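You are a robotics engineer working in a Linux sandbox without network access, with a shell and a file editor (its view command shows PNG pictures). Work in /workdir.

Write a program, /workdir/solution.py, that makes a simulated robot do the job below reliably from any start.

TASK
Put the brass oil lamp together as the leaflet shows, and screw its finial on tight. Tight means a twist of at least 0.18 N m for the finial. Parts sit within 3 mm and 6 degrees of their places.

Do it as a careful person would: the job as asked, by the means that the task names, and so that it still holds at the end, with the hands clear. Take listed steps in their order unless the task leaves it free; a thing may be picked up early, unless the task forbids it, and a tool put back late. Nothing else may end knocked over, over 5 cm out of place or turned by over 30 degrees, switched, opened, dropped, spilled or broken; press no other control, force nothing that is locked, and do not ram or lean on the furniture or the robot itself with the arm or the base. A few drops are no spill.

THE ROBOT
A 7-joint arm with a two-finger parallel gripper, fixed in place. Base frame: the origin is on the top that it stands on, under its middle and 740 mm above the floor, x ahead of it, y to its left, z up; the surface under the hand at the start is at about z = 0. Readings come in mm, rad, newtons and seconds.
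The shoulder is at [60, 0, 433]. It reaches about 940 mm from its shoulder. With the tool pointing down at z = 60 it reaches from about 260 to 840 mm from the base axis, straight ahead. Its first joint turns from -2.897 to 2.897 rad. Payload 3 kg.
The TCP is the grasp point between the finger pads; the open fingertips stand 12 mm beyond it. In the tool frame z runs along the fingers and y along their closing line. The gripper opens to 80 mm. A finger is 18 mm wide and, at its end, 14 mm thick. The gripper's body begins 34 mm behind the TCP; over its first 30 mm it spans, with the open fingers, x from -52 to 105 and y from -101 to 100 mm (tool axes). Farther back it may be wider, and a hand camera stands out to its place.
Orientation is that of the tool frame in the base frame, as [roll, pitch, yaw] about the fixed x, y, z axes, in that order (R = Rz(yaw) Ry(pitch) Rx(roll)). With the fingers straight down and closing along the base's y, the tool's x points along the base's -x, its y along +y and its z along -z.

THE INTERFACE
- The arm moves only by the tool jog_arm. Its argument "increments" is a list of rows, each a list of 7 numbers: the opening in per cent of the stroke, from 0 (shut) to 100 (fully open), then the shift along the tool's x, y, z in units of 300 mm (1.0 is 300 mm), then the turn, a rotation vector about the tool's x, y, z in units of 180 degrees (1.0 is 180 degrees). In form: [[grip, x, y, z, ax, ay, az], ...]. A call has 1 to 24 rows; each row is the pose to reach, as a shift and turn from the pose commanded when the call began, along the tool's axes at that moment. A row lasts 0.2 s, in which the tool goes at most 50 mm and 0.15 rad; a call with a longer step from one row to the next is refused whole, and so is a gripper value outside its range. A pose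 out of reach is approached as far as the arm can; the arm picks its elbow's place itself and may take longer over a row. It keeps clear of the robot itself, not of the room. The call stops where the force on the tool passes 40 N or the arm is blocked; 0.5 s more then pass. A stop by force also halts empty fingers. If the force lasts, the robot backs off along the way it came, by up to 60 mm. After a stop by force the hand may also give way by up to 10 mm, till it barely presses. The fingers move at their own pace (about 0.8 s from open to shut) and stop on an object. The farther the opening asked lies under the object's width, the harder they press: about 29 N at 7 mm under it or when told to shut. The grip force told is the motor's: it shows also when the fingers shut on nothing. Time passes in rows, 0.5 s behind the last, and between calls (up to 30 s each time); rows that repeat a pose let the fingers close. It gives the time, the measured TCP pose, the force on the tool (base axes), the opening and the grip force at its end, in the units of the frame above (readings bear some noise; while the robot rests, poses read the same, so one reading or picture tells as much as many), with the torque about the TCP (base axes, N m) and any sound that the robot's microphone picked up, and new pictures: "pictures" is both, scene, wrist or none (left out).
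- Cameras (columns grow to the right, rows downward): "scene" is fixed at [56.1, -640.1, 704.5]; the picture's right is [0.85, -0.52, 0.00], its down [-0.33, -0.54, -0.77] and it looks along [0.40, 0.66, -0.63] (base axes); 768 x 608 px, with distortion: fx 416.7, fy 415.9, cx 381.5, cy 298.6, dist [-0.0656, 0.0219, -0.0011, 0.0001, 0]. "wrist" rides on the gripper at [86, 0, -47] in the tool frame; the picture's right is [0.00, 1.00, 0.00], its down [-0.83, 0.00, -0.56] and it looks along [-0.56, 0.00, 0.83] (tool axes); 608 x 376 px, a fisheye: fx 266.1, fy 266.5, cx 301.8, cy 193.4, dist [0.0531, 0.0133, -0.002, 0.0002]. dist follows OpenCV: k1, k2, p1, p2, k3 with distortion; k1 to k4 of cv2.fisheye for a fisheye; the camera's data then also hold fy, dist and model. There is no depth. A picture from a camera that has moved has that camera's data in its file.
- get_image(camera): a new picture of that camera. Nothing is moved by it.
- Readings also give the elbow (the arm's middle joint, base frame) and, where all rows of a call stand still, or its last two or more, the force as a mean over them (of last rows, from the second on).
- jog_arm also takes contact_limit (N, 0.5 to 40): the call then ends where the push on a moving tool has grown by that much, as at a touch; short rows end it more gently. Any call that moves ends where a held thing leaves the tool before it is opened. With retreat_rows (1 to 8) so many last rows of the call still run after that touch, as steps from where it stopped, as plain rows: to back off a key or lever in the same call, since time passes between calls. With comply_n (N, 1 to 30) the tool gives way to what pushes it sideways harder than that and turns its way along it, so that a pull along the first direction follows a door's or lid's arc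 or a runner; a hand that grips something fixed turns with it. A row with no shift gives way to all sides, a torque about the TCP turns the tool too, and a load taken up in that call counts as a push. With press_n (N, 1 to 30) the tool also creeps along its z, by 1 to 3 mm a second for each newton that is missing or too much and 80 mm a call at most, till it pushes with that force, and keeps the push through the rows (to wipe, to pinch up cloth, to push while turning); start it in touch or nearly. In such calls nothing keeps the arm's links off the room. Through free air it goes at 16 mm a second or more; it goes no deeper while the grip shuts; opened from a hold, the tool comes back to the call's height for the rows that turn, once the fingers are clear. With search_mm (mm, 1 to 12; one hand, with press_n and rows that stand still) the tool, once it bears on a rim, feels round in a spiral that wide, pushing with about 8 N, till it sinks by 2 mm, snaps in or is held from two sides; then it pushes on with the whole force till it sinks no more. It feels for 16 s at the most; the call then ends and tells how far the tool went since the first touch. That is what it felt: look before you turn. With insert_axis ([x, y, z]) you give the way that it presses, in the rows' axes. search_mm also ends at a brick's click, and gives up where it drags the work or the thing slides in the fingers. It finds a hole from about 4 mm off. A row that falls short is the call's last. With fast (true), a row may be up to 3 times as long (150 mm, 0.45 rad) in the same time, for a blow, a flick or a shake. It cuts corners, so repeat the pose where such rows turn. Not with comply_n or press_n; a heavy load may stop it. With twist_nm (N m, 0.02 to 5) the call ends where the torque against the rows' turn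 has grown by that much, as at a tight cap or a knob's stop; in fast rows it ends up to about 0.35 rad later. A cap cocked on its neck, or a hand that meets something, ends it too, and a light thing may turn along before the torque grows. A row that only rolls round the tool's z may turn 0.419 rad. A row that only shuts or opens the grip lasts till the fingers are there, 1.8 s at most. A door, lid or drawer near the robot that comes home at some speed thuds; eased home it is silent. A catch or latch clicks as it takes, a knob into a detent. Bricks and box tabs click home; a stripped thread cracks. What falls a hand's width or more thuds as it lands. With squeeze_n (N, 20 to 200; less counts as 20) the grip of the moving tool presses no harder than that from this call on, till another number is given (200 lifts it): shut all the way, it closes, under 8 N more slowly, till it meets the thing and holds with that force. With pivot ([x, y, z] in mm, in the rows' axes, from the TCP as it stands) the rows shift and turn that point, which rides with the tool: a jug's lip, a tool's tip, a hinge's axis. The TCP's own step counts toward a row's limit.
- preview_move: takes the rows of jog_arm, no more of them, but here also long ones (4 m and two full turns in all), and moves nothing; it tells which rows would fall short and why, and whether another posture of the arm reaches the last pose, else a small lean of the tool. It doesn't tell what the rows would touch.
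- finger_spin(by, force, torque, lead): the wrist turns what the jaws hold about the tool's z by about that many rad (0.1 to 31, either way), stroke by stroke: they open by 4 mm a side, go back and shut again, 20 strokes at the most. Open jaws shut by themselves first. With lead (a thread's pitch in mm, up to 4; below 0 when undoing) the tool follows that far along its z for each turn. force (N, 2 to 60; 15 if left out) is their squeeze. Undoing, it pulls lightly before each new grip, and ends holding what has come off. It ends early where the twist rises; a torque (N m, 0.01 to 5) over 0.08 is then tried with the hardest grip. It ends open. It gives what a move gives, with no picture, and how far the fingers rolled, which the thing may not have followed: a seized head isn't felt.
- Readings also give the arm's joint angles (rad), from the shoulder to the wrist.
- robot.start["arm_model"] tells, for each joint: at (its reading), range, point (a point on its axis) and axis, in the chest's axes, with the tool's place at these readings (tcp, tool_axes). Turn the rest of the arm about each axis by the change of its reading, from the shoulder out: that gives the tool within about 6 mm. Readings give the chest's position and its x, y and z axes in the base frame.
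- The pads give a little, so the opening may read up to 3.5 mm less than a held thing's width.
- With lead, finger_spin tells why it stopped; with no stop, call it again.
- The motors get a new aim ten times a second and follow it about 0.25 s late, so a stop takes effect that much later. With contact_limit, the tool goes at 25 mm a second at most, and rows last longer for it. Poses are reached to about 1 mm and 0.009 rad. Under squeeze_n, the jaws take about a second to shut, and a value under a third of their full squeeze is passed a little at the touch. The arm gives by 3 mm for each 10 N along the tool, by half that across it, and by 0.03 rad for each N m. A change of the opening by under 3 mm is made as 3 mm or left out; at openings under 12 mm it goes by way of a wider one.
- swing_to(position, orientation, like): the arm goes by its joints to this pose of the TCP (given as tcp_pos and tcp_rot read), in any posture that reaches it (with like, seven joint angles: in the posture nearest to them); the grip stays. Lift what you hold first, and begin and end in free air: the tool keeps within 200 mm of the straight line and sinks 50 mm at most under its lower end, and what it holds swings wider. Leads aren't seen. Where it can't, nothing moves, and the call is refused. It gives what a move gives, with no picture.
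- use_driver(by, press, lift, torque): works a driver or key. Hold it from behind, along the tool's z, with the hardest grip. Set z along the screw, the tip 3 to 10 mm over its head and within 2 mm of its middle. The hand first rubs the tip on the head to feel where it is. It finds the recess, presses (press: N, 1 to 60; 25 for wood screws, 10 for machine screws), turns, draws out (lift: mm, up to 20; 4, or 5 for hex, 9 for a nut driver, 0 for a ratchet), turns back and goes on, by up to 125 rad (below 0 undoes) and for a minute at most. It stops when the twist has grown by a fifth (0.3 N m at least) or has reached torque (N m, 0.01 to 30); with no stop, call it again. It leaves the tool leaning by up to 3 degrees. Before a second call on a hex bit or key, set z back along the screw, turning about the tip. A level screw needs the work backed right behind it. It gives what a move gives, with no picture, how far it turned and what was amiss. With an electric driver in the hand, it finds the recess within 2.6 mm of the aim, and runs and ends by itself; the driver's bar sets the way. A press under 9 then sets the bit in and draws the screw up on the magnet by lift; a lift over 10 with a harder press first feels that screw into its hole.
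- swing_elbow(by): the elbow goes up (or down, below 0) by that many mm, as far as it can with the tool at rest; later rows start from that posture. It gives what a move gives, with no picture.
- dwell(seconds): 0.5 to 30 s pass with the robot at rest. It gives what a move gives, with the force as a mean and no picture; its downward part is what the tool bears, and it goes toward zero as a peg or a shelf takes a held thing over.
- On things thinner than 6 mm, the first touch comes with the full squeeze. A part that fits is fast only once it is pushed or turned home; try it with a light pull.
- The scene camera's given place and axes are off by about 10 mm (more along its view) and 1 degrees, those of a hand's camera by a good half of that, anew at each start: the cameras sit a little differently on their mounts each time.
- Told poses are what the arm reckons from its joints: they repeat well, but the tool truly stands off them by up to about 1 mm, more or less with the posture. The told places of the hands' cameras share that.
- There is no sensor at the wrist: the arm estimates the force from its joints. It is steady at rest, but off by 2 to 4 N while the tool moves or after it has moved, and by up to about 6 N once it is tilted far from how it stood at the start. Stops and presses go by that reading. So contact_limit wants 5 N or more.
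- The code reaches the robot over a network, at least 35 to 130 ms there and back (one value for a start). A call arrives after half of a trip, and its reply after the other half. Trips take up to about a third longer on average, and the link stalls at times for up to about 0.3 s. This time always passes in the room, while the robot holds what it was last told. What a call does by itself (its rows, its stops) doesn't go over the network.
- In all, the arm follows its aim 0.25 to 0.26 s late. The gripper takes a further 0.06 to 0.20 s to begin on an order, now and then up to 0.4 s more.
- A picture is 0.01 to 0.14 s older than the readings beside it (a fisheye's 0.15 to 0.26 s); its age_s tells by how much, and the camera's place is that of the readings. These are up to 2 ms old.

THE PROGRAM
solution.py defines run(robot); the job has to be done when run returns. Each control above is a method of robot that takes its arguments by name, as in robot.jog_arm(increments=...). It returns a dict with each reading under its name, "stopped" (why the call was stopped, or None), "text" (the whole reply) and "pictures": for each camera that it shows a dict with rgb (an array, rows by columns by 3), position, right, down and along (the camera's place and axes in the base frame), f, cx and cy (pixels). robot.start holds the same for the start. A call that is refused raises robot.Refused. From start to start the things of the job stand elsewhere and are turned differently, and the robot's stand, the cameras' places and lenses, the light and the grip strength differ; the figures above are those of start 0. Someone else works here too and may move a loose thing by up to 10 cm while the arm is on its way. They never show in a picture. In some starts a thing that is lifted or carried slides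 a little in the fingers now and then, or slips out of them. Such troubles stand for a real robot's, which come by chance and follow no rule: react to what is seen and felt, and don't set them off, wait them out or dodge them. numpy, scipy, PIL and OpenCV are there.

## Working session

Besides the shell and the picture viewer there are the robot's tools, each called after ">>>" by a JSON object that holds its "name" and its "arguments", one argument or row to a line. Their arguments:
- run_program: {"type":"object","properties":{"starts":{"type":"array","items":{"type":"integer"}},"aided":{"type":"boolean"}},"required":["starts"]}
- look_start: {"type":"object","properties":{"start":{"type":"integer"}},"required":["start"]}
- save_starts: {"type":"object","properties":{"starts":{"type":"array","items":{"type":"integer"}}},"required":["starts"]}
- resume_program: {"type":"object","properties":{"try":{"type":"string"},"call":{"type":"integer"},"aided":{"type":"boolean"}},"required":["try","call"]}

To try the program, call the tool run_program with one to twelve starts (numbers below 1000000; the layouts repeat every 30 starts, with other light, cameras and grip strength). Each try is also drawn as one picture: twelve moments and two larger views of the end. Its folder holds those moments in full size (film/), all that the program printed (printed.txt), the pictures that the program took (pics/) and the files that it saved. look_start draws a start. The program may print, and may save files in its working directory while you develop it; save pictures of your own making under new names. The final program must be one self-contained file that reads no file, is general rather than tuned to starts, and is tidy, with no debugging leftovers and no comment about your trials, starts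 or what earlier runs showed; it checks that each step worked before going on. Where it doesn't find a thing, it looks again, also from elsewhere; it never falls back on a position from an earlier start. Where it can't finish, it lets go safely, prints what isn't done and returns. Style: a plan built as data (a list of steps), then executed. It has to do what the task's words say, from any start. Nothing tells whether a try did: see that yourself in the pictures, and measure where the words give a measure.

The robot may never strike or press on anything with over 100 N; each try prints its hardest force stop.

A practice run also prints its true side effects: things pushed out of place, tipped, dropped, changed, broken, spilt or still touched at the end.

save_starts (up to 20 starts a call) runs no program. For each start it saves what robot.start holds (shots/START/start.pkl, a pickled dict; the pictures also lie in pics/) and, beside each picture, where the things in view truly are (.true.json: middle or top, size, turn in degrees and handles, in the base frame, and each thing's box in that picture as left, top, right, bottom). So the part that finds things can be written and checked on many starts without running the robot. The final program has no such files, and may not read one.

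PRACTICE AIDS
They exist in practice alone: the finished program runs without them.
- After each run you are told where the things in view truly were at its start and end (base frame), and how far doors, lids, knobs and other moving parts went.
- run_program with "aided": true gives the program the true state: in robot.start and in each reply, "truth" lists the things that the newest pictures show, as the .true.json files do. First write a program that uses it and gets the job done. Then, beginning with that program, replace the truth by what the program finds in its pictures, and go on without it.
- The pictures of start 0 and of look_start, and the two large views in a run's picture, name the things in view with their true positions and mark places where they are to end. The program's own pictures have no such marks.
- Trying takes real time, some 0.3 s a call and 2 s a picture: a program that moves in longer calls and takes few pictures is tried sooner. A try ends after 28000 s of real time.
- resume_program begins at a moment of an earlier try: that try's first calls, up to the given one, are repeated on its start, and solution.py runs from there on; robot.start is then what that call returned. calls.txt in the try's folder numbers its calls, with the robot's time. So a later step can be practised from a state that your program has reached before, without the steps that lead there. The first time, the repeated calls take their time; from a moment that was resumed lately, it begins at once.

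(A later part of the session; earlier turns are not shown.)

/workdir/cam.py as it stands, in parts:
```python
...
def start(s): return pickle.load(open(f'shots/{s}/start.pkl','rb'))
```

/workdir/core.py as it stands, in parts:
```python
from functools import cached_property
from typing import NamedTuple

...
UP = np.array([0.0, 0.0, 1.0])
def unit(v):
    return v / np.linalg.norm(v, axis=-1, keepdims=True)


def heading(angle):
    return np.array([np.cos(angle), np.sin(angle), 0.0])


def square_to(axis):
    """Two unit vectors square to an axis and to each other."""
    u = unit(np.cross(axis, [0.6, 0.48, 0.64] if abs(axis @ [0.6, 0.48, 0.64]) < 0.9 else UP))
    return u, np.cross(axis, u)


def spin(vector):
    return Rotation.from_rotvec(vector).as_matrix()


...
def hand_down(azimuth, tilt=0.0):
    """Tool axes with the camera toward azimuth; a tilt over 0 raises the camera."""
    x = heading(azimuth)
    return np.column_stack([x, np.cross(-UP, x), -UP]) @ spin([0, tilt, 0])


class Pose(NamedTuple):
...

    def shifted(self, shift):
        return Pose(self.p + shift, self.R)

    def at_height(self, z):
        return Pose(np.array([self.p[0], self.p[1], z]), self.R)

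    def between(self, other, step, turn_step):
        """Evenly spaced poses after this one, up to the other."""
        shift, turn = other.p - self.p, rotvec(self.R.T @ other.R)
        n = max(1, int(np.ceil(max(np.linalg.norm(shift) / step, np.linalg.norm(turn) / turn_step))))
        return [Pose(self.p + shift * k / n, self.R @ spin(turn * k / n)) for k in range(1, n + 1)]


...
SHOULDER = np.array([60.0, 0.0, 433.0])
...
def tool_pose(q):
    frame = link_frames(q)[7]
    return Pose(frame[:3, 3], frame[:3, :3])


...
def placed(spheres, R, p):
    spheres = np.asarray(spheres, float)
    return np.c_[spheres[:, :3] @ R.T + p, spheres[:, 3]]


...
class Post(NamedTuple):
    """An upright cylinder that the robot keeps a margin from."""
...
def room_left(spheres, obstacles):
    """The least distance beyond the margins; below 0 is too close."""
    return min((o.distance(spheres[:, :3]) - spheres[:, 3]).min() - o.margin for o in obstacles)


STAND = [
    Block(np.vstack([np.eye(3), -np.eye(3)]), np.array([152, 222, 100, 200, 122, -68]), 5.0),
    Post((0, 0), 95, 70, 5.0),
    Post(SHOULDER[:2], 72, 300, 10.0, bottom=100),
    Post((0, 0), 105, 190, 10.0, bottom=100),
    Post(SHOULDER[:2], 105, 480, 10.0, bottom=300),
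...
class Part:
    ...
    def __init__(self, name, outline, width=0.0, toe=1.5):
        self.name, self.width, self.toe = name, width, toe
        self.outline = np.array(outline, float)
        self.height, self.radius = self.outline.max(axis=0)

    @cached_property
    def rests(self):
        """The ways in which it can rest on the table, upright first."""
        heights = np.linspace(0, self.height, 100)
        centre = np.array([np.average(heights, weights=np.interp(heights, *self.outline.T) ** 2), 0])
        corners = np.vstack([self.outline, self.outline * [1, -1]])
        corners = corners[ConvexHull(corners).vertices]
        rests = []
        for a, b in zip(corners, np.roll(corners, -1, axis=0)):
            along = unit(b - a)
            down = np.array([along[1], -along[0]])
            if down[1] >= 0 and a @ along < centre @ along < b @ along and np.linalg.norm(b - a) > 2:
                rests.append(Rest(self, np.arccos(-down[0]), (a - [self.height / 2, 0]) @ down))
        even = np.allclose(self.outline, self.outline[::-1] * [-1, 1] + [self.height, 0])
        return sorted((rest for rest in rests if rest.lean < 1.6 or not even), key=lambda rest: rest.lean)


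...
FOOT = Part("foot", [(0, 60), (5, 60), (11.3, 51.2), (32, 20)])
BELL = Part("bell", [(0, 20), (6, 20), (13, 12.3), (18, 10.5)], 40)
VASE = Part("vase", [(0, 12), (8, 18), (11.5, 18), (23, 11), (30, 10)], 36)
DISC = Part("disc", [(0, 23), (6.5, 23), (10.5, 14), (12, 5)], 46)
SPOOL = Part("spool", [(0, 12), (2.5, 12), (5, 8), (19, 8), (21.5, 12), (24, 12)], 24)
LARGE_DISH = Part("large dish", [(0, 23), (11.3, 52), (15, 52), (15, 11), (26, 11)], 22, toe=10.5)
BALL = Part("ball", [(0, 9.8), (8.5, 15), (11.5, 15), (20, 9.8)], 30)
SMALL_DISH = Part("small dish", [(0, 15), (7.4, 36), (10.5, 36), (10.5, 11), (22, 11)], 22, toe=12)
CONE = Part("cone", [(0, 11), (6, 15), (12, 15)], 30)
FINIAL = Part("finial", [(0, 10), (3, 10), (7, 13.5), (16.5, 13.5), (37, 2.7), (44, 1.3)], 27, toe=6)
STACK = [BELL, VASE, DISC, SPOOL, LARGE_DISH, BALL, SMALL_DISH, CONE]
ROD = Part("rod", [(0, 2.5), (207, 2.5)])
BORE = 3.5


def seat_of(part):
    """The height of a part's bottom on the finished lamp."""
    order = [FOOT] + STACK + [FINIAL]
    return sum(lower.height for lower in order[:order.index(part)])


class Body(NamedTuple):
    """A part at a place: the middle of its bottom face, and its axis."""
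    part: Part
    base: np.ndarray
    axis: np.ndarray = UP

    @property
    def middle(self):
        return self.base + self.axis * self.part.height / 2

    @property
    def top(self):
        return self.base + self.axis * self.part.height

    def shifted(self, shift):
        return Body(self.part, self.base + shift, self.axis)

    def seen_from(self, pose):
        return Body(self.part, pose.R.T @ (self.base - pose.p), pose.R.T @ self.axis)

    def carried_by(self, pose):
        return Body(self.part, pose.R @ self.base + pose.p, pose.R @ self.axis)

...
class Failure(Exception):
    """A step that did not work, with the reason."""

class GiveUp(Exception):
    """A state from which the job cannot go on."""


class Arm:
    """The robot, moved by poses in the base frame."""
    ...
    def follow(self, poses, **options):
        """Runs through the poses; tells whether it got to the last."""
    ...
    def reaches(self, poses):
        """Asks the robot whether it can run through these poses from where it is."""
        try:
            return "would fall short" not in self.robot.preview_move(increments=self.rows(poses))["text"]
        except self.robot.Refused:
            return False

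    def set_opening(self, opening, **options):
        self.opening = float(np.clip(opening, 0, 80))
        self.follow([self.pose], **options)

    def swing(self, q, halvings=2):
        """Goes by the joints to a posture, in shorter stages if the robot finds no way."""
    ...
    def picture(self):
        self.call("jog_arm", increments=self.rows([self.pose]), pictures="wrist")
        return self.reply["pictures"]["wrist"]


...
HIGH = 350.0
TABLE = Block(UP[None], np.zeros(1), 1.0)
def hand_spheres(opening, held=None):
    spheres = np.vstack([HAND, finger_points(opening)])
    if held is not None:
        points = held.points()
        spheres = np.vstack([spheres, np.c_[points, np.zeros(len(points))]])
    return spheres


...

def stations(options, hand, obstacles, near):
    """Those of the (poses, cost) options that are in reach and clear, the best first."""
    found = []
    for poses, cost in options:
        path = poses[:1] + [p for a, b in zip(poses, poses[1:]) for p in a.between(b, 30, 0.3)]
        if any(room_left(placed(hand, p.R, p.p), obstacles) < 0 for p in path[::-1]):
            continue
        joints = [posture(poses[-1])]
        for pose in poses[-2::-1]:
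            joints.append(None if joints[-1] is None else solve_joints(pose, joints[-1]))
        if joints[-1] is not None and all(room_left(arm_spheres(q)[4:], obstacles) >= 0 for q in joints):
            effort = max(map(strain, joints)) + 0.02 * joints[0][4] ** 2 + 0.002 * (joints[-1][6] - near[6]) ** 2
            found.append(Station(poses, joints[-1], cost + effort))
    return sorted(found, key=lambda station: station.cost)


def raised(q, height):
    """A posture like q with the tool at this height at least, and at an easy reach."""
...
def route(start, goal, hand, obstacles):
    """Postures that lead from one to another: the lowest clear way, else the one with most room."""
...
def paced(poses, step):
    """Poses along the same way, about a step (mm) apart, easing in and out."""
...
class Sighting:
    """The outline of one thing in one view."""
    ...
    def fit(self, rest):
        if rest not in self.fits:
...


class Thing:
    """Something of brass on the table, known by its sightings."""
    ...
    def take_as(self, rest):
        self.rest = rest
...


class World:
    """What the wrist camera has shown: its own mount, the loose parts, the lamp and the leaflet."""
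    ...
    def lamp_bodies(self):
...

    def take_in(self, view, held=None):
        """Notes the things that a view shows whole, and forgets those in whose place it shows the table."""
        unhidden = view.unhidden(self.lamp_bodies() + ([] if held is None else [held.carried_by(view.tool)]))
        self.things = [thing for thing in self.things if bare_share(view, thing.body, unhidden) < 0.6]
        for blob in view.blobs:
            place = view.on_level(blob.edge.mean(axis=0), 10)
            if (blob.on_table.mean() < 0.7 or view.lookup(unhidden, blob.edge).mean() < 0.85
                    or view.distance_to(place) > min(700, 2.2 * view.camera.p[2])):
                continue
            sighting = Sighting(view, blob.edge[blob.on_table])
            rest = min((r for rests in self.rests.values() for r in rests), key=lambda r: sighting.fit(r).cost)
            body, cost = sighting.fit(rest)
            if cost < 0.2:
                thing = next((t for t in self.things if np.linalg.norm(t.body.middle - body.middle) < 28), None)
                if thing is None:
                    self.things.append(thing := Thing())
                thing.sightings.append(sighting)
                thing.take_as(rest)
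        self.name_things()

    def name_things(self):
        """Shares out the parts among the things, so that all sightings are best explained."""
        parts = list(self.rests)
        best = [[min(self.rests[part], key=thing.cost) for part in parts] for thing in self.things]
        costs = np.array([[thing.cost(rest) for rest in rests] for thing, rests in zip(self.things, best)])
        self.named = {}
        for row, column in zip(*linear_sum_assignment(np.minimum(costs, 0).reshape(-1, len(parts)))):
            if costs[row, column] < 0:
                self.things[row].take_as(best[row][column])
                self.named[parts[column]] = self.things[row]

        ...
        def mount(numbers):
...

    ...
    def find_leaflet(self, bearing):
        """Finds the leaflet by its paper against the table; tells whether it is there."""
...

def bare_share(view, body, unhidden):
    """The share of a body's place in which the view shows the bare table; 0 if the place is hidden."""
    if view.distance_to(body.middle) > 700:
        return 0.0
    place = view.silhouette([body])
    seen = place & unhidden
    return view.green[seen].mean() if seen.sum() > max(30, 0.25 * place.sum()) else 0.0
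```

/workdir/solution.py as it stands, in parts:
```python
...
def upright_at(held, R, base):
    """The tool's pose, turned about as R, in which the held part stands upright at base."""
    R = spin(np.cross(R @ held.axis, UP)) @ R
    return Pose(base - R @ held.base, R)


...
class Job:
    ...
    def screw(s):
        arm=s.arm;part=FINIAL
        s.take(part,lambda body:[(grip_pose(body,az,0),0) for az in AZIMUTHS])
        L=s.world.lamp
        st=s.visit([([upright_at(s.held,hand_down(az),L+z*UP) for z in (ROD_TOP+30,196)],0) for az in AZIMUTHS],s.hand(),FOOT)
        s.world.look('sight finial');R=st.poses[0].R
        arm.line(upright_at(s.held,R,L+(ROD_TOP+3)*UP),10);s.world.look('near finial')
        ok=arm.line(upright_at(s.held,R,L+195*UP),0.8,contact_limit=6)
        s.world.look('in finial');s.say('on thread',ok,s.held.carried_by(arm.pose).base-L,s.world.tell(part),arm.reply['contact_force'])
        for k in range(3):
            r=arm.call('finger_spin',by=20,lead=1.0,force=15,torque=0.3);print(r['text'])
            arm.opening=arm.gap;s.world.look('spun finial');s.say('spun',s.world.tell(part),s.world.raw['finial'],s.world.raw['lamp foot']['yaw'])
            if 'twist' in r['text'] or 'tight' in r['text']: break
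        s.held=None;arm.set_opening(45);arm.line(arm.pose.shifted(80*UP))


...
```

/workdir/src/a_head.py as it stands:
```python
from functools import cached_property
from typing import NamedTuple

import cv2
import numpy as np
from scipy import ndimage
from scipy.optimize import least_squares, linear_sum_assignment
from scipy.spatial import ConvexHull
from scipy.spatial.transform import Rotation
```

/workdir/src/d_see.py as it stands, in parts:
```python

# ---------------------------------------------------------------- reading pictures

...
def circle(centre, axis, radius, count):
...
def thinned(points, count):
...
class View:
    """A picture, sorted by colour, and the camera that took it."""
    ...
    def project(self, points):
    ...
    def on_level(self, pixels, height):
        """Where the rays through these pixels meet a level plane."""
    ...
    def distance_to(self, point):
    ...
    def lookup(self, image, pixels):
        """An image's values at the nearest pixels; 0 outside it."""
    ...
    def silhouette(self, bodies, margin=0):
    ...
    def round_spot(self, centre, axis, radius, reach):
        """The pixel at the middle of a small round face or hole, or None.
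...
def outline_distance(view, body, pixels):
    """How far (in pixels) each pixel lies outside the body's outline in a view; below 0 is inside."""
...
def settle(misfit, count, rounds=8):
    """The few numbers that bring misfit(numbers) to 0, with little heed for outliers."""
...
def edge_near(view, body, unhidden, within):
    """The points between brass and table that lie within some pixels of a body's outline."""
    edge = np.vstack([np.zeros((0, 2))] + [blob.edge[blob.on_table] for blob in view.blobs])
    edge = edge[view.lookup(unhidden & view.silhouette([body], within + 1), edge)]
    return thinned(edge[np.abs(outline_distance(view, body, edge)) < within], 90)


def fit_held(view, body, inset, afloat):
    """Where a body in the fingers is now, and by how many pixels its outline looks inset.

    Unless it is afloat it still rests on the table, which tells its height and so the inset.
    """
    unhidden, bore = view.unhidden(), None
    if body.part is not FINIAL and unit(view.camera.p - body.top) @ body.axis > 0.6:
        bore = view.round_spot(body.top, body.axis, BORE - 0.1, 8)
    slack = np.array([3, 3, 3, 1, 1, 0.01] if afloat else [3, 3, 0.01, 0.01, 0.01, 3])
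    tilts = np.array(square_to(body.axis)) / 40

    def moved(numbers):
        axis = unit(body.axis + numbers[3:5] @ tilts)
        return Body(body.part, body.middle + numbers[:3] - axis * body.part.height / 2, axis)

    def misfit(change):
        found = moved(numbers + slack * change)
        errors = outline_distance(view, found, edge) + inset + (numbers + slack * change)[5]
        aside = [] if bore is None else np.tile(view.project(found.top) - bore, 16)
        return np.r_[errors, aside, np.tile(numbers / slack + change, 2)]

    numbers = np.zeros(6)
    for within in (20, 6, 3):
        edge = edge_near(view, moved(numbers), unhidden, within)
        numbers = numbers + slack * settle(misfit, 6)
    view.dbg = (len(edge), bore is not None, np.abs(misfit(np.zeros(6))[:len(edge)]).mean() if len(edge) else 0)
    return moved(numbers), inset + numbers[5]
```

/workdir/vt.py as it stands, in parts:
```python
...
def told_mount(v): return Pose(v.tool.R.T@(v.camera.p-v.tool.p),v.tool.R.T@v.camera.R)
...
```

```bash
cd /workdir && python - <<'E'
s=open('src/d_see.py').read()
a=s.index('def fit_held')
s=s[:a]+'''class Close(NamedTuple):
    """A body as a close view shows it, the pixels by which its outline looks inset, and whether it fits."""
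    body: Body
    inset: float
    fits: bool


def fit_close(view, unhidden, body, inset, slack):
    """Refines a body by its outline and bore; slack tells how freely each of six numbers may change.

    They are its shift along x, y and z, its two leans, and the inset.
    """
    bore = None
    if body.part is not FINIAL and unit(view.camera.p - body.top) @ body.axis > 0.6:
        bore = view.round_spot(body.top, body.axis, BORE - 0.1, 8)
    slack, numbers = np.array(slack) + 1e-3, np.zeros(6)
    leans = np.array(square_to(body.axis)) / 40

    def moved(by):
        axis = unit(body.axis + by[3:5] @ leans)
        return Body(body.part, body.middle + by[:3] - axis * body.part.height / 2, axis)

    def misfit(change):
        by = numbers + slack * change
        found = moved(by)
        aside = [] if bore is None else np.tile(view.project(found.top) - bore, 16)
        return np.r_[outline_distance(view, found, edge) + inset + by[5], aside, np.tile(by / slack, 2)]

    for within in (20, 6, 3):
        edge = edge_near(view, moved(numbers), unhidden, within)
        numbers = numbers + slack * settle(misfit, 6)
    errors = misfit(np.zeros(6))[:len(edge)]
    view.dbg = (len(edge), bore is not None, np.abs(errors).mean() if len(edge) else 0)
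    return Close(moved(numbers), inset + numbers[5], np.sum(np.abs(errors) < 1.2) > max(20, 0.6 * len(edge)))


def bare_share(view, body, unhidden):
    """The share of a body's place in which the view shows the bare table; 0 if the place is hidden."""
    if view.distance_to(body.middle) > 700:
        return 0.0
    place = view.silhouette([body])
    seen = place & unhidden
    return view.green[seen].mean() if seen.sum() > max(30, 0.25 * place.sum()) else 0.0
'''
s=s.replace('''    edge = edge[view.lookup(unhidden & view.silhouette([body], within + 1), edge)]
    return thinned(edge[np.abs(outline_distance(view, body, edge)) < within], 90)''','''    edge = edge[view.lookup(unhidden & view.silhouette([body], within + 1), edge)]
    return thinned(edge[np.abs(outline_distance(view, body, edge)) < within], 90)''')
open('src/d_see.py','w').write(s)

s=open('src/f_world.py').read()
s=s[:s.index('\n\ndef bare_share')]
a=s.index('    def take_in');b=s.index('    def name_things')
s=s[:a]+'''    def bodies(self, without=None):
        """All that is known to stand on the table, but for one part (FOOT: the whole lamp)."""
        loose = [thing.body for thing in self.things if thing is not self.named.get(without)]
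        return loose + ([] if without is FOOT else self.lamp_bodies())

    def obstacles(self, without=None):
        loose = [thing.body for thing in self.things if thing is not self.named.get(without)]
        posts = [post for body in loose for post in body.posts(3.0)]
        if without is not FOOT and self.lamp is not None:
            posts += [Post(self.lamp[:2], 45, 22, 3.0), Post(self.lamp[:2], 5, ROD.height, 10.0)]
            posts += [post for body in self.lamp_bodies()[1:] for post in body.posts(6.0)]
        return [TABLE] + STAND + self.walls + posts

    def is_free(self, spot):
        """Whether there is bare table round a spot, with room for the hand over it."""
        if room_left(np.array([[*spot[:2], 30, 50], [*spot[:2], 100, 110]]), self.obstacles()[1:]) < 0:
            return False
        ring = np.vstack([circle(spot, UP, radius, 12) for radius in (30, 70)])
        return np.any([view.lookup(view.green, view.project(ring)) for view in self.views], axis=0).all()

    def take_in(self, view, held=None):
        """Notes the things that a view shows whole, and forgets those in whose place it shows the table."""
        in_hand = [] if held is None else [held.carried_by(view.tool)]
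        if self.lamp is not None:
            self.follow_lamp(view, view.unhidden(self.bodies(FOOT) + in_hand))
        unhidden = view.unhidden(self.lamp_bodies() + in_hand)
        self.things = [thing for thing in self.things if bare_share(view, thing.body, unhidden) < 0.6]
        rests = [rest for rests in self.rests.values() for rest in rests]
        for blob in view.blobs:
            if blob.on_table.mean() > 0.7 and view.lookup(unhidden, blob.edge).mean() > 0.85:
                self.note(Sighting(view, blob.edge[blob.on_table]), rests)
        self.name_things()

    def note(self, sighting, rests):
        """Adds a sighting to the thing at its place, if one of these rests explains it."""
        view = sighting.view
        place = view.on_level(sighting.edge.mean(axis=0), 10)
        if not rests or view.distance_to(place) > min(700, 2.2 * view.camera.p[2]):
            return
        rest = min(rests, key=lambda rest: sighting.fit(rest).cost)
        body, cost = sighting.fit(rest)
        if cost < 0:
            thing = next((t for t in self.things if np.linalg.norm(t.body.middle - body.middle) < 22), None)
            if thing is None:
                self.things.append(thing := Thing())
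            thing.sightings.append(sighting)
            thing.take_as(rest)

    def expect_anyhow(self, part):
        """From now on the part may be on the table in any of its rests."""
        self.rests[part] = part.rests

    def remove(self, part):
        """The part is no longer on the table."""
        self.things = [thing for thing in self.things if thing is not self.named.get(part)]
        self.named.pop(part, None)
        self.rests.pop(part, None)

    def follow_lamp(self, view, unhidden):
        """Finds the lamp anew if the view shows the table in a part of its place."""
        if bare_share(view, Body(FOOT, self.lamp), unhidden) < 0.08:
            return
        line = np.arange(-120, 121, 3.0)
        places = self.lamp + np.stack([*np.meshgrid(line, line), np.zeros((len(line),) * 2)], axis=-1).reshape(-1, 1, 3)
        inner, outer = (view.project(places + circle(z * UP, UP, r, 24)) for z, r in ((5, 56), (0, 65)))
        green, brass = view.green & unhidden, view.brass & unhidden
        scores = (view.lookup(brass, inner) * 1.0 - 2 * view.lookup(green, inner) + view.lookup(green, outer)).mean(axis=1)
        best = places[scores > scores.max() - 0.03, 0].mean(axis=0)
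        if scores.max() > 0.9 and np.linalg.norm(best - self.lamp) > 5:
            self.lamp = best

    def height_error(self, view, part):
        """How far over its seat a view from the side shows the part on the rod; None if it does not."""
        unhidden = view.unhidden(self.lamp_bodies()[1:] + self.bodies(FOOT))
        evidence = np.where(view.brass, 1.0, np.where(view.green, -1.0, -0.5)) * unhidden
        seated = Body(part, self.lamp + seat_of(part) * UP)
        errors = np.r_[np.arange(-6, 12, 0.5), np.arange(12, ROD.height - seat_of(part), 2.0)]
        shapes = (view.silhouette([seated.shifted(error * UP)]) & unhidden for error in errors)
        scores, areas = np.array([(evidence[shape].sum(), shape.sum()) for shape in shapes]).T
        best = np.argmax(scores)
        view.dbg = (errors[best], scores[best], areas[best])
        return errors[best] if scores[best] > max(40, 0.5 * areas[best]) else None

'''+s[b:]
s=s.replace('''        costs = np.array([[thing.cost(rest) for rest in rests] for thing, rests in zip(self.things, best)])
        self.named = {}
        for row, column in zip(*linear_sum_assignment(np.minimum(costs, 0).reshape(-1, len(parts)))):
''','''        costs = np.array([[thing.cost(rest) for rest in rests] for thing, rests in zip(self.things, best)])
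        self.named = {}
        for row, column in zip(*linear_sum_assignment(np.minimum(costs, 0).reshape(len(best), len(parts)))):
''')
open('src/f_world.py','w').write(s)
E
cat > src/g_job.py <<'E'


# ---------------------------------------------------------------- grips

AZIMUTHS = np.radians(np.arange(0, 360, 10))
TILT_RANGE = (-0.55, 0.93)
ON_TABLE = (3, 3, 0, 0, 0, 3)
IN_HAND = (3, 3, 3, 0, 0, 0)
ASKEW = (3, 3, 3, 1.5, 1.5, 0)
PROBES = [np.zeros(3)] * 2 + [r * heading(a + r) for r in (1.3, 2.5) for a in np.arange(6) * np.pi / 3]


def tip_depth(tilt):
    """How far the fingers' lowest corner lies under the TCP."""
    return 12 * np.cos(tilt) + 9 * abs(np.sin(tilt))


def upright_grip(body, azimuth, tilt):
    back = max(0.0, 12 * np.sin(tilt) - 9 * np.cos(tilt))
    return Pose(body.base + (body.part.toe + tip_depth(tilt)) * UP - back * heading(azimuth), hand_down(azimuth, tilt))


def threading_grips(body):
    """(pose, cost) of the grips that lean the hand out of the rod's way, or that let it spin the finial."""
    tilts = {0.0: 0.0} if body.part is FINIAL else {0.72: 0.0, 0.85: 0.07}
    return [(upright_grip(body, azimuth, tilt), cost) for azimuth in AZIMUTHS for tilt, cost in tilts.items()]


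def moving_grips(body):
    """(pose, cost) of the grips to move a body by; those by which it can be stood up cost the least."""
    if body.is_upright:
        return [(upright_grip(body, azimuth, tilt), 0.0) for azimuth in AZIMUTHS[::2] for tilt in (-0.4, 0.0, 0.4)]
    lean, toward = np.arccos(np.clip(body.axis[2], -1, 1)), np.arctan2(body.axis[1], body.axis[0])
    belly = body.base + body.part.belly * body.axis
    grips = []
    for azimuth in toward + (np.array([0, np.pi]) if lean < 3 else AZIMUTHS[::3]):
        turn = np.copysign(lean, np.cos(azimuth - toward))
        for tilt in (-0.52, -0.4, -0.2, 0.0, 0.25, 0.5, 0.75, 0.9):
            left = abs(tilt + turn - np.clip(tilt + turn, *TILT_RANGE))
            along = np.clip(tip_depth(0.9) + 2.5 - body.part.belly, 0, 7) if left < 0.8 else 2.0
            place = belly + along * unit(body.axis * [1, 1, 0] + 1e-9) * np.sin(lean)
            grips.append((Pose(place, hand_down(azimuth, tilt)).at_height(max(place[2], tip_depth(tilt) + 2)),
                          min(left, 0.7 + 0.05 * left)))
    return grips


def approaches(grips):
    """Ways to each grip, along the fingers or from above, with two stops to look from."""
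    return [([grip.shifted(120 * way), grip.shifted(40 * way), grip], cost + extra) for grip, cost in grips
            for way, extra in ((-grip.R[:, 2], 0.0), (UP, 0.01))]


def opening_for(part):
    return part.width + (12 if part.width < 2 * part.radius else 16)


def upright_at(held, R, base):
    """The tool's pose, turned about as R, in which the held part stands upright at base."""
    R = spin(np.cross(R @ held.axis, UP)) @ R
    return Pose(base - R @ held.base, R)


def rod_room(held):
    """How far the rod can pass through the held part before it comes close to the hand or the camera."""
    lengths = np.arange(0, 150.0)
    x, _, z = (held.base + lengths[:, None] * held.axis).T
    return lengths[np.argmax(((z < -31) & (x < 24)) | (z < 0.38 * x - 88) | (x > 70))]


# ---------------------------------------------------------------- the job

class Job:
    """The arm, what it knows of the table, and what it holds (in the tool's frame)."""

    def __init__(self, robot):
        self.arm = Arm(robot)
        self.world = World(robot.start["pictures"]["wrist"], self.arm.pose)
        self.bearing = work_bearing(View(robot.start["pictures"]["scene"]), self.arm.pose.p)
        self.held, self.inset = None, 0.0
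        self.way_out = None
        self.last_seen = {}

    # -------- getting about

    def hand(self):
        return hand_spheres(max(self.arm.gap, self.arm.opening), self.held)

    def look(self):
        view = self.world.view(self.arm.picture(), self.arm.pose, self.arm.gap)
        self.check_hold()
        self.world.take_in(view, self.held)
        self.last_seen |= {part: thing.body.base for part, thing in self.world.named.items()}
        return view

    def check_hold(self):
        if self.held is not None and self.arm.gap < self.held.part.width - 6:
            part = self.held.part
            self.release()
            raise Failure(f"the {part.name} slipped out of the fingers")

    def move(self, goal, step=20.0, **options):
        arrived = self.arm.line(goal, step, **options)
        self.check_hold()
        return arrived

    def leave(self):
        """Goes back the way by which the hand came in among things."""
        if self.way_out is not None:
            goal, self.way_out = self.way_out, None
            self.arm.follow(paced([self.arm.pose, goal], 20 if self.held is None else 10))
            self.check_hold()

    def swing_over(self, q):
        """Changes to the arm's posture of q, high over the table."""
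        arm = self.arm
        higher = raised(arm.joints, HIGH)
        self.move(arm.pose.at_height(HIGH) if higher is None else tool_pose(higher))
        if arm.pose.p[2] < HIGH - 40 and not self.move(arm.pose.at_height(HIGH)):
            raise Failure("the hand does not get up high enough to swing the arm over")
        for joints in (arm.joints, q):
            arm.swing(np.array([joints[0], 0, joints[2], 2.0, 0, 1.14, joints[6]]))
            self.check_hold()

    def travel(self, station):
        arm = self.arm
        for again in (False, True):
            if again or abs(arm.joints[2] - station.q[2]) > 1.2:
                self.swing_over(station.q)
            path = route(arm.joints, station.q, self.hand(), self.world.obstacles())
            poses = [arm.pose] + [tool_pose(q) for q in path[1:-1]] + station.poses[:1]
            arrived = arm.follow(paced(poses, 40 if self.held is None else 20))
            self.check_hold()
            if arrived:
                return
        raise Failure("the arm does not get where it should")

    def visit(self, options, without=None):
        """Goes to the first pose of the best option that is in reach and clear, and returns its poses."""
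        found = stations(options, self.hand(), self.world.obstacles(without), self.arm.joints)
        for station in found[:12:3]:
            self.travel(station)
            if len(station.poses) == 1 or self.arm.reaches(station.poses[1:]):
                return station.poses
        raise OutOfReach("no pose for it is in reach and clear")

    def camera_over(self, spot, R, height):
        return Pose(spot - R @ self.world.mount.p, R).at_height(height)

    def look_down_on(self, spot, height, turn=0.0):
        """Looks from straight over a spot; turn is how far the camera should stand from the arm's side."""
        azimuth = bearing_of(spot) + np.pi + turn
        self.visit([([self.camera_over(spot, hand_down(azimuth + more, tilt), height)], 0.3 * more ** 2 + 0.1 * (0.5 - tilt))
                    for more in np.arange(-0.9, 1.0, 0.3) for tilt in (-0.2, 0.1, 0.3, 0.5)])
        return self.look()

    # -------- finding things

    def survey(self):
        """Looks over the table from high up, further round each time till the foot and the leaflet are seen."""
        arm, world = self.arm, self.world
        arm.line(arm.pose.at_height(400))
        sweep = np.array([-0.7, 0, 0.7]) * (1 if bearing_of(arm.pose.p) < self.bearing else -1)
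        for turns in (sweep, [1.4, 0.35, -0.35, -1.4]):
            for bearing in self.bearing + np.array(turns):
                pose = Pose(SHOULDER + 400 * heading(bearing), hand_down(bearing + np.pi, 0.25)).at_height(400)
                with suppress(OutOfReach):
                    self.visit([([pose], 0.0)])
                    world.views.append(self.look())
            if FOOT in world.named:
                world.calibrate()
                if world.find_leaflet(self.bearing):
                    return

    def surveyed(self):
        return FOOT in self.world.named and bool(self.world.walls)

    def calibrate(self):
        """Looks down on the rod from three sides, to learn how the camera sits on the hand."""
        world = self.world
        for turn in (-1.5, 0.0, 1.5):
            with suppress(OutOfReach):
                view = self.look_down_on(self.find(FOOT).base, 245, turn)
                world.views.append(view)
                tip = view.round_spot(self.find(FOOT).base + ROD.height * UP, UP, TIP, 11)
                world.tips += [] if tip is None else [(view, tip)]
        self.find(FOOT)
        world.calibrate()
        if len(world.tips) >= 2 and world.spread < 0.6:
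            world.lamp = self.find(FOOT).base
            world.remove(FOOT)
            self.search(lambda: len(world.named) == len(world.rests))

    def calibrated(self):
        return self.world.lamp is not None

    def search(self, found, first=()):
        """Looks down on one spot of the table after the other, till found() is true."""
        spots = [SHOULDER + reach * heading(self.bearing + turn) for turn, reach in SEARCH_SPOTS]
        for spot in [*first, *spots]:
            if found():
                return
            with suppress(OutOfReach):
                self.look_down_on(spot, 260)

    def find(self, part):
        """Where a part is on the table; it is looked for if that is not known."""
        world = self.world
        if part not in world.named:
            world.expect_anyhow(part)
            self.search(lambda: part in world.named, [self.last_seen[part]] if part in self.last_seen else [])
        if part not in world.named:
            raise GiveUp(f"the {part.name} is nowhere to be seen")
        return world.named[part].body

    # -------- picking up and putting down

    def take(self, part, grips):
        """Picks a part up by one of grips(body); tells whether it still was where and as it had been seen."""
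        arm, world = self.arm, self.world
        body = self.find(part)
        arm.opening = opening_for(part)
        poses = self.visit(approaches(grips(body)), part)
        self.way_out = poses[0]
        for stop in range(2):
            view = self.look()
            seen = world.named[part].body if part in world.named else None
            if seen is None or np.linalg.norm(seen.middle - body.middle) > 10 or seen.axis @ body.axis < 0.95:
                return False
            close = fit_close(view, view.unhidden(world.bodies(part)), seen, 0.0, ON_TABLE)
            if close.fits and unit(view.camera.p - seen.middle)[2] > 0.45:
                poses, body = [pose.shifted(close.body.middle - body.middle) for pose in poses], close.body
            if not is_clear(poses[stop:], self.hand(), world.obstacles(part), -2.0):
                return False
            if not (self.move(poses[1]) if stop == 0 else self.move(poses[2], 5, contact_limit=8)):
                raise Failure(f"the fingers met something on their way to the {part.name}")

        arm.set_opening(0, squeeze_n=60)
        view = world.view(arm.picture(), arm.pose, arm.gap)
        close = fit_close(view, view.unhidden(world.bodies(part)), body, 0.0, ON_TABLE)
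        if abs(arm.gap - part.width + 0.6) > 2.5 or (close.fits and np.linalg.norm(close.body.middle - body.middle) > 4):
            arm.set_opening(opening_for(part))
            raise Failure(f"the fingers did not close on the {part.name} as they should")
        self.held, self.inset = (close.body if close.fits else body).seen_from(arm.pose), close.inset
        world.remove(part)
        self.leave()
        return True

    def release(self):
        part = self.held.part
        self.last_seen[part] = self.held.carried_by(self.arm.pose).base
        self.held = None
        self.world.expect_anyhow(part)
        self.arm.set_opening(opening_for(part))

    def feel_out(self, view):
        """Measures anew how the held part sits in the fingers."""
        body, unhidden = self.held.carried_by(view.tool), view.unhidden(self.world.bodies())
        close = fit_close(view, unhidden, body, self.inset, ASKEW)
        if close.body.axis @ body.axis > np.cos(0.09):
            close = fit_close(view, unhidden, body, self.inset, IN_HAND)
        if close.fits:
            self.held = close.body.seen_from(view.tool)

    def put_down(self):
        """Sets the held part on a free spot, as nearly upright as the hand can turn it."""
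        arm, world, held = self.arm, self.world, self.held
        tilt = np.arcsin(arm.pose.R[2, 0])
        axis = hand_down(0.0, tilt) @ held.axis
        upright = tilt + np.arctan2(axis[0], axis[2])
        turned = np.clip(upright, *TILT_RANGE)
        stands = abs(upright - turned) < held.part.tipping - 0.05
        tilt = turned if stands or held.part is not FINIAL else tilt
        lowest = min((self.hand()[:, :3] @ hand_down(0.0, tilt)[2] - self.hand()[:, 3]).min(), 0.0)
        spots = [SHOULDER * [1, 1, 0] + reach * heading(self.bearing + turn)
                 for reach in (340, 400, 460, 520) for turn in np.arange(-1.2, 1.21, 0.15)]
        spots = sorted(filter(world.is_free, spots), key=lambda spot: np.linalg.norm(spot - arm.pose.p))[:8]
        options = []
        for spot in spots:
            for azimuth in AZIMUTHS[::3]:
                R = hand_down(azimuth, tilt)
                down = Pose(spot - R @ held.middle, R).at_height(1.5 - lowest)
                after = held.carried_by(down)
                grips = threading_grips(Body(held.part, spot))[::9] if stands else sorted(moving_grips(after), key=lambda g: g[1])[:2]
                options.append(([down.shifted(50 * UP), down, down.shifted(-60 * R[:, 2])], np.linalg.norm(spot - arm.pose.p) / 3000, grips))
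        hand, obstacles = hand_spheres(opening_for(held.part)), world.obstacles()
        found = stations([option[:2] for option in options], self.hand(), obstacles, arm.joints)
        grips_after = {id(poses): grips for poses, _, grips in options}
        handy = (station for station in found
                 if any(next_one.cost < 0.45 for next_one in stations(approaches(grips_after[id(station.poses)]), hand, obstacles, station.q)))
        _, down, self.way_out = self.visit([(station.poses, 0.0) for station in list(islice(handy, 4)) or found[:4]])
        self.move(down.shifted(4 * UP), 10)
        self.move(down.shifted(-2.5 * UP), 0.8, contact_limit=5)
        self.release()
        self.leave()
        self.look()

    def fetch(self, part):
        """Gets a part into the hand, upright; it is first stood up or moved if it cannot be gripped so."""
        for _ in range(8):
            if self.held is not None:
                return
            try:
                if self.find(part).is_upright:
                    self.take(part, threading_grips)
                    continue
            except OutOfReach:
                pass
            finally:
                self.leave()
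            if self.take(part, moving_grips):
                self.put_down()
            self.leave()
        raise Failure(f"the {part.name} could not be picked up")

    # -------- at the lamp

    def over_rod(self, R, height, aside=0.0):
        return upright_at(self.held, R, self.world.lamp + aside + height * UP)

    def lowest_on_rod(self):
        seat = seat_of(self.held.part)
        return seat if self.held.part is FINIAL else max(seat + 0.5, ROD.height - rod_room(self.held))

    def sight(self):
        """Holds the camera straight over the rod, to measure its tip and the held part; gives the hand's axes."""
        world, avoid = self.world, None
        for _ in range(4):
            tilt = -np.arctan2(self.held.axis[0], -self.held.axis[2]) * -1
            points = self.held.points()
            past = next(t for t in tilt - np.arange(0, 2, 0.05) if ((points - world.mount.p) @ hand_down(0.0, t)[0]).max() < -9)
            height = ROD.height + 22 - (points @ hand_down(0.0, past)[2]).min()
            poses = self.visit([([self.camera_over(world.lamp, hand_down(azimuth, past), height),
                                  *(self.over_rod(hand_down(azimuth, tilt), z) for z in (ROD.height + 22, self.lowest_on_rod()))],
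                                 0.0 if avoid is None else 0.3 * max(0.0, heading(azimuth) @ avoid)) for azimuth in AZIMUTHS], FOOT)
            lamp, view = world.lamp, self.look()
            self.feel_out(view)
            if np.array_equal(lamp, world.lamp):
                tip = view.round_spot(lamp + ROD.height * UP, UP, TIP, 7)
                if tip is not None:
                    world.lamp = view.on_level(tip, ROD.height) * [1, 1, 0]
                    return poses[1].R
                avoid = poses[0].R[:, 0]
        raise Failure("the tip of the rod is not seen")

    def enter(self, depth):
        """Brings the held part's bore this deep over the rod's tip; gives the hand's axes."""
        for aside in PROBES:
            R = self.sight()
            if self.held.axis[1] ** 2 > 0.02:
                raise Failure(f"the {self.held.part.name} sits askew in the fingers")
            self.way_out = self.over_rod(R, ROD.height + 22, aside)
            self.move(self.way_out, 10)
            self.move(self.over_rod(R, ROD.height + 6, aside), 6)
            self.move(self.over_rod(R, ROD.height + 3, aside), 3)
            self.move(self.over_rod(R, ROD.height - depth - 3, aside), 1.2, contact_limit=6)
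            if self.held.carried_by(self.arm.pose).base[2] < ROD.height - depth:
                return R
            self.leave()
        raise Failure(f"the {self.held.part.name} does not go onto the rod")

    def thread(self, part):
        self.fetch(part)
        R = self.enter(4.0)
        place = self.held.carried_by(self.arm.pose).base
        for _ in range(2):
            if self.move(self.arm.pose.shifted((self.lowest_on_rod() - place[2]) * UP), 5, contact_limit=8):
                break
            place = self.held.carried_by(self.arm.pose).base
        self.release()
        self.leave()

    def screw_on(self, part):
        arm = self.arm
        self.fetch(part)
        self.enter(3.0)
        grip = self.held.base
        self.held = None
        self.world.expect_anyhow(part)
        for _ in range(5):
            reply = arm.call("finger_spin", by=14, lead=1.0, force=15, torque=0.25)
            arm.opening = arm.gap
            if "twist" in reply["text"]:
                break
        seated = Pose(self.world.lamp + seat_of(part) * UP - arm.pose.R @ grip, arm.pose.R)
        self.move(arm.pose.at_height(seated.p[2]), 3)
        for _ in range(4):
            arm.set_opening(0, squeeze_n=200)
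            pose = arm.pose
            arm.follow(pose.between(Pose(pose.p, pose.R @ spin([0, 0, 0.2])), 2, 0.025))
            arm.set_opening(opening_for(part))
            self.move(pose)
        self.leave()

    def is_seated(self, part):
        """Looks from the side, and from other sides if need be, whether the part sits in its place."""
        world = self.world
        if self.held is not None or part in world.named:
            return False
        middle, tried = world.lamp + (seat_of(part) + part.height / 2) * UP, []
        self.arm.opening = 80.0
        for _ in range(3):
            options = []
            for azimuth in AZIMUTHS[::2]:
                R = hand_down(azimuth, -0.35)
                camera = middle + 190 * heading(azimuth) + 75 * UP
                behind = np.c_[middle + np.linspace(0.2, 2.5, 12)[:, None] * (middle - camera), np.zeros(12)]
                cost = 0.1 * (room_left(behind, world.walls[:1]) < 0) + sum(heading(azimuth) @ t > 0.7 for t in tried)
                options.append(([Pose(camera - R @ world.mount.p, R)], cost))
            tried.append(unit(self.visit(options)[0].R[:, 0] * [1, 1, 0]))
            error = world.height_error(self.look(), part)
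            if error is not None and abs(error) <= 3:
                world.remove(part)
                world.stacked.append(part)
                return True
            if part in world.named:
                break
        return False

    def let_go(self):
        """Leaves the hand empty and clear, as far as that can be done."""
        self.arm.calls_left = 80
        for act in (self.leave, lambda: self.held is None or self.put_down(), self.leave):
            with suppress(Failure, GiveUp):
                act()


def bearing_of(point):
    return np.arctan2(point[1], point[0] - SHOULDER[0])


def work_bearing(scene, fallback):
    """The way from the shoulder to the brass that the fixed camera shows on the table."""
    places = [scene.on_level(blob.edge.mean(axis=0), 10) for blob in scene.blobs if blob.on_table.mean() > 0.6]
    return bearing_of(np.mean([p for p in places if np.linalg.norm(p - SHOULDER) < 1000] or [fallback], axis=0))


# ---------------------------------------------------------------- the plan

class Step(NamedTuple):
    text: str
    action: Callable
    check: Callable
    arguments: tuple = ()


PLAN = [
    Step("find the lamp's foot and the leaflet", Job.survey, Job.surveyed),
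    Step("measure the camera and find the parts", Job.calibrate, Job.calibrated),
    *(Step(f"put the {part.name} on the rod", Job.thread, Job.is_seated, (part,)) for part in STACK),
    Step("screw the finial on tight", Job.screw_on, Job.is_seated, (FINIAL,)),
]
ATTEMPTS = 6


def carry_out(job, step):
    for _ in range(ATTEMPTS):
        try:
            step.action(job, *step.arguments)
        except Failure as failure:
            print(f"{step.text}: {failure}")
        with suppress(Failure):
            job.leave()
            if step.check(job, *step.arguments):
                return
    raise GiveUp(f"it did not work in {ATTEMPTS} attempts")


def run(robot):
    job = Job(robot)
    for number, step in enumerate(PLAN):
        try:
            carry_out(job, step)
        except GiveUp as reason:
            job.let_go()
            print(f"Stopped, as {reason}. Not done: " + "; ".join(rest.text for rest in PLAN[number:]))
            return
    print("The lamp is put together and its finial is tight.")
E
python - <<'E'
s=open('/workdir/src/g_job.py').read()
s=s.replace('''PROBES =''','''SEARCH_SPOTS = [(0, 330), (0.6, 330), (1.2, 330), (0.8, 560), (0.3, 620), (-0.3, 620), (-0.8, 560), (-1.2, 330), (-0.6, 330)]
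PROBES =''').replace("-np.arctan2(self.held.axis[0], -self.held.axis[2]) * -1","np.arctan2(self.held.axis[0], -self.held.axis[2])")
open('/workdir/src/g_job.py','w').write(s)
s=open('/workdir/src/c_parts.py').read()
s=s.replace('''        self.height, self.radius = self.outline.max(axis=0)
''','''        self.height, self.radius = self.outline.max(axis=0)
        self.belly = self.outline[self.outline[:, 1] == self.radius, 0].mean()
        heights = np.linspace(0, self.height, 100)
        self.balance = np.average(heights, weights=np.interp(heights, *self.outline.T) ** 2)
        self.tipping = np.arctan2(self.outline[0, 1], self.balance)
''').replace('''        heights = np.linspace(0, self.height, 100)
        centre = np.array([np.average(heights, weights=np.interp(heights, *self.outline.T) ** 2), 0])
''','''        centre = np.array([self.balance, 0])
''').replace("BORE = 3.5\n","BORE = 3.5\nTIP = 2.35\n").replace('''    def shifted(self, shift):
        return Body''','''    @property
    def is_upright(self):
        return self.axis[2] > 0.99

    def shifted(self, shift):
        return Body''')
open('/workdir/src/c_parts.py','w').write(s)
s=open('/workdir/src/e_arm.py').read()
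s=s.replace('''class GiveUp(''','''class OutOfReach(Failure):
    """A move for which no pose is in reach and clear."""


class GiveUp(''').replace('''def stations(options''','''def is_clear(poses, hand, obstacles, least=0.0):
    """Whether the hand has room on straight lines through the poses."""
    path = poses[:1] + [p for a, b in zip(poses, poses[1:]) for p in a.between(b, 30, 0.3)]
    return all(room_left(placed(hand, p.R, p.p), obstacles) >= least for p in path[::-1])


def stations(options''').replace('''        path = poses[:1] + [p for a, b in zip(poses, poses[1:]) for p in a.between(b, 30, 0.3)]
        if any(room_left(placed(hand, p.R, p.p), obstacles) < 0 for p in path[::-1]):
            continue
''','''        if not is_clear(poses, hand, obstacles):
            continue
''')
open('/workdir/src/e_arm.py','w').write(s)
s=open('/workdir/src/a_head.py').read()
s=s.replace("from functools import cached_property\nfrom typing import NamedTuple","from contextlib import suppress\nfrom functools import cached_property\nfrom itertools import islice\nfrom typing import Callable, NamedTuple")
open('/workdir/src/a_head.py','w').write(s)
E
cat > dev_tail.py <<'E'


# ================= dev
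import pickle, time, sys, traceback
np.set_printoptions(suppress=True, linewidth=200, precision=1)
LOG=[];T0=time.time();JOB=[None];TR={}
TN={'bell piece':BELL,'vase piece':VASE,'disc piece':DISC,'spool piece':SPOOL,'large oil dish':LARGE_DISH,'ball piece':BALL,'small oil dish':SMALL_DISH,'cone piece':CONE,'finial':FINIAL,'lamp foot':FOOT}
OUT=open('trace.txt','w')
def say(*x):
    r=JOB[0].arm.reply;print('%6.1f'%r['time'],*x,file=OUT,flush=True)
def _stack(): return '>'.join(f.name for f in traceback.extract_stack()[:-2] if hasattr(Job,f.name) and f.name not in('look',))
_call=Arm.call
def call(s,control,**k):
    if time.time()-T0>2400: raise SystemExit('wall time')
    r=_call(s,control,**k)
    for t in r.get('truth') or []:
        if t['name'] in TN: TR[TN[t['name']]]=t
    if r.get('pictures'):
        j=JOB[0];tag=_stack();LOG.append((tag,r,dict(held=None if j.held is None else (j.held.part.name,j.held.base,j.held.axis),lamp=j.world.lamp,mount=tuple(j.world.mount),stacked=[p.name for p in j.world.stacked])));say('  pic',len(LOG)-1,tag,'tcp',np.array(r['tcp_pos']),'gap',r['finger_gap'])
    if r['stopped'] or r.get('heard') or control!='jog_arm': say('  !',control,_stack(),'tcp',np.array(r['tcp_pos']),'gap',r['finger_gap'],'F',r['contact_force'],(r['stopped'] or '')[:110],r.get('heard') or '',r['text'][-230:].replace('\n','|') if control=='finger_spin' else '')
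    return r
Arm.call=call
def err(b):
    t=TR.get(b.part);return '' if t is None else 'err %s tilt %s'%(b.middle-t['centre'],t['tilt'])
_fc=fit_close
def fit_close(view,unhidden,body,inset,slack):
    c=_fc(view,unhidden,body,inset,slack);say('    close',body.part.name,'moved',c.body.middle-body.middle,'lean %.1f'%np.degrees(np.arccos(min(1,c.body.axis@body.axis))),'inset %.2f'%c.inset,c.fits,'n %d bore %d res %.2f'%view.dbg,err(c.body));return c
_he=World.height_error
def he(s,view,part):
    e=_he(s,view,part);say('    height',part.name,e,np.array(view.dbg),TR.get(part,{}).get('centre'));return e
World.height_error=he
def wrapm(name,after=None):
    f=getattr(Job,name)
    def g(s,*a,**k):
        try: r=f(s,*a,**k)
        except (Failure,GiveUp) as e: say('  X',name,type(e).__name__,e);raise
        if after: say(name,*after(s,r,*a))
        return r
    setattr(Job,name,g)
wrapm('take',lambda s,r,p,g:(p.name,g.__name__,r,'q',s.arm.joints,'tilt %.2f'%np.arcsin(s.arm.pose.R[2,0])))
wrapm('sight',lambda s,r:('lamp',s.world.lamp,(s.world.lamp-TR[FOOT]['centre'])[:2] if TR else '','q',s.arm.joints))
wrapm('enter',lambda s,r,d:(s.held.carried_by(s.arm.pose).base-s.world.lamp,))
wrapm('calibrate',lambda s,r:(s.world.mount.p-s.world.told_mount.p,'spread %.2f'%s.world.spread,len(s.world.tips),len(s.world.things),len(s.world.named),'leaflet %.2f'%s.world.leaflet_score))
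wrapm('is_seated',lambda s,r,p:(p.name,r,'real %.0f'%(time.time()-T0)))
wrapm('put_down',lambda s,r:([(p.name,t.body.middle,t.body.axis) for p,t in s.world.named.items() if len(s.world.rests[p])>1],))
wrapm('swing_over',lambda s,r,q:(s.arm.joints,));wrapm('search',lambda s,r,*a:([p.name for p in s.world.named],));wrapm('visit');wrapm('check_hold')
_init=Job.__init__
def init(s,robot): _init(s,robot);JOB[0]=s
Job.__init__=init
_run=run
def run(robot):
    try: _run(robot)
    finally: pickle.dump(LOG,open('log.pkl','wb'))
E
cat > mk.sh <<'E'
cd /workdir; cat src/a_head.py src/b_body.py src/c_parts.py src/d_see.py src/e_arm.py src/f_world.py src/g_job.py > core.py
cat core.py dev_tail.py > solution.py
E
sh mk.sh; python -c "import core" && python -m pyflakes core.py 2>&1 | head
```

```text
python3.13: No module named pyflakes
```

>>> {"name": "run_program", "arguments": {
  "starts": [13],
  "aided": true
}}

```text
start 13: the program ran to its end; ended at 964 s after 377 calls; force stops 0; side effects: none; picture: runs/020_start13/film.png
truly, at the start (base frame, mm): lamp foot middle [385.0, 160.0, 103.0], turned 104.0 degrees; bell piece middle [292.0, 46.0, 9.0], turned -132.0 degrees; vase piece middle [544.0, 333.0, 15.0], turned 83.0 degrees; disc piece middle [358.0, -18.0, 6.0], turned -153.0 degrees; spool piece middle [661.0, 253.0, 12.0], turned 114.0 degrees; large oil dish middle [219.0, -175.0, 13.0], turned -124.0 degrees; ball piece middle [522.0, 432.0, 10.0], turned -142.0 degrees; small oil dish middle [595.0, 149.0, 11.0], turned 116.0 degrees; cone piece middle [461.0, 49.0, 6.0], turned -167.0 degrees; finial middle [676.0, 186.0, 14.0], turned -41.0 degrees
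truly, at the end (base frame, mm): lamp foot middle [385.0, 160.0, 103.0], turned 104.0 degrees; bell piece middle [385.0, 161.0, 41.0], turned -83.0 degrees; vase piece middle [385.0, 161.0, 65.0], turned 3.0 degrees; disc piece middle [385.0, 160.0, 86.0], turned -124.0 degrees; large oil dish middle [384.0, 160.0, 129.0], turned -44.0 degrees; ball piece middle [385.0, 161.0, 152.0], turned 128.0 degrees; small oil dish middle [385.0, 161.0, 173.0], turned 56.0 degrees; cone piece middle [384.0, 161.0, 190.0], turned 132.0 degrees; finial middle [385.0, 160.0, 218.0], turned 43.0 degrees; leaflet middle [645.0, -61.0, 133.0], turned -134.0 degrees
put the bell on the rod: the fingers met something on their way to the bell
put the bell on the rod: the fingers met something on their way to the bell
The lamp is put together and its finial is tight.
```

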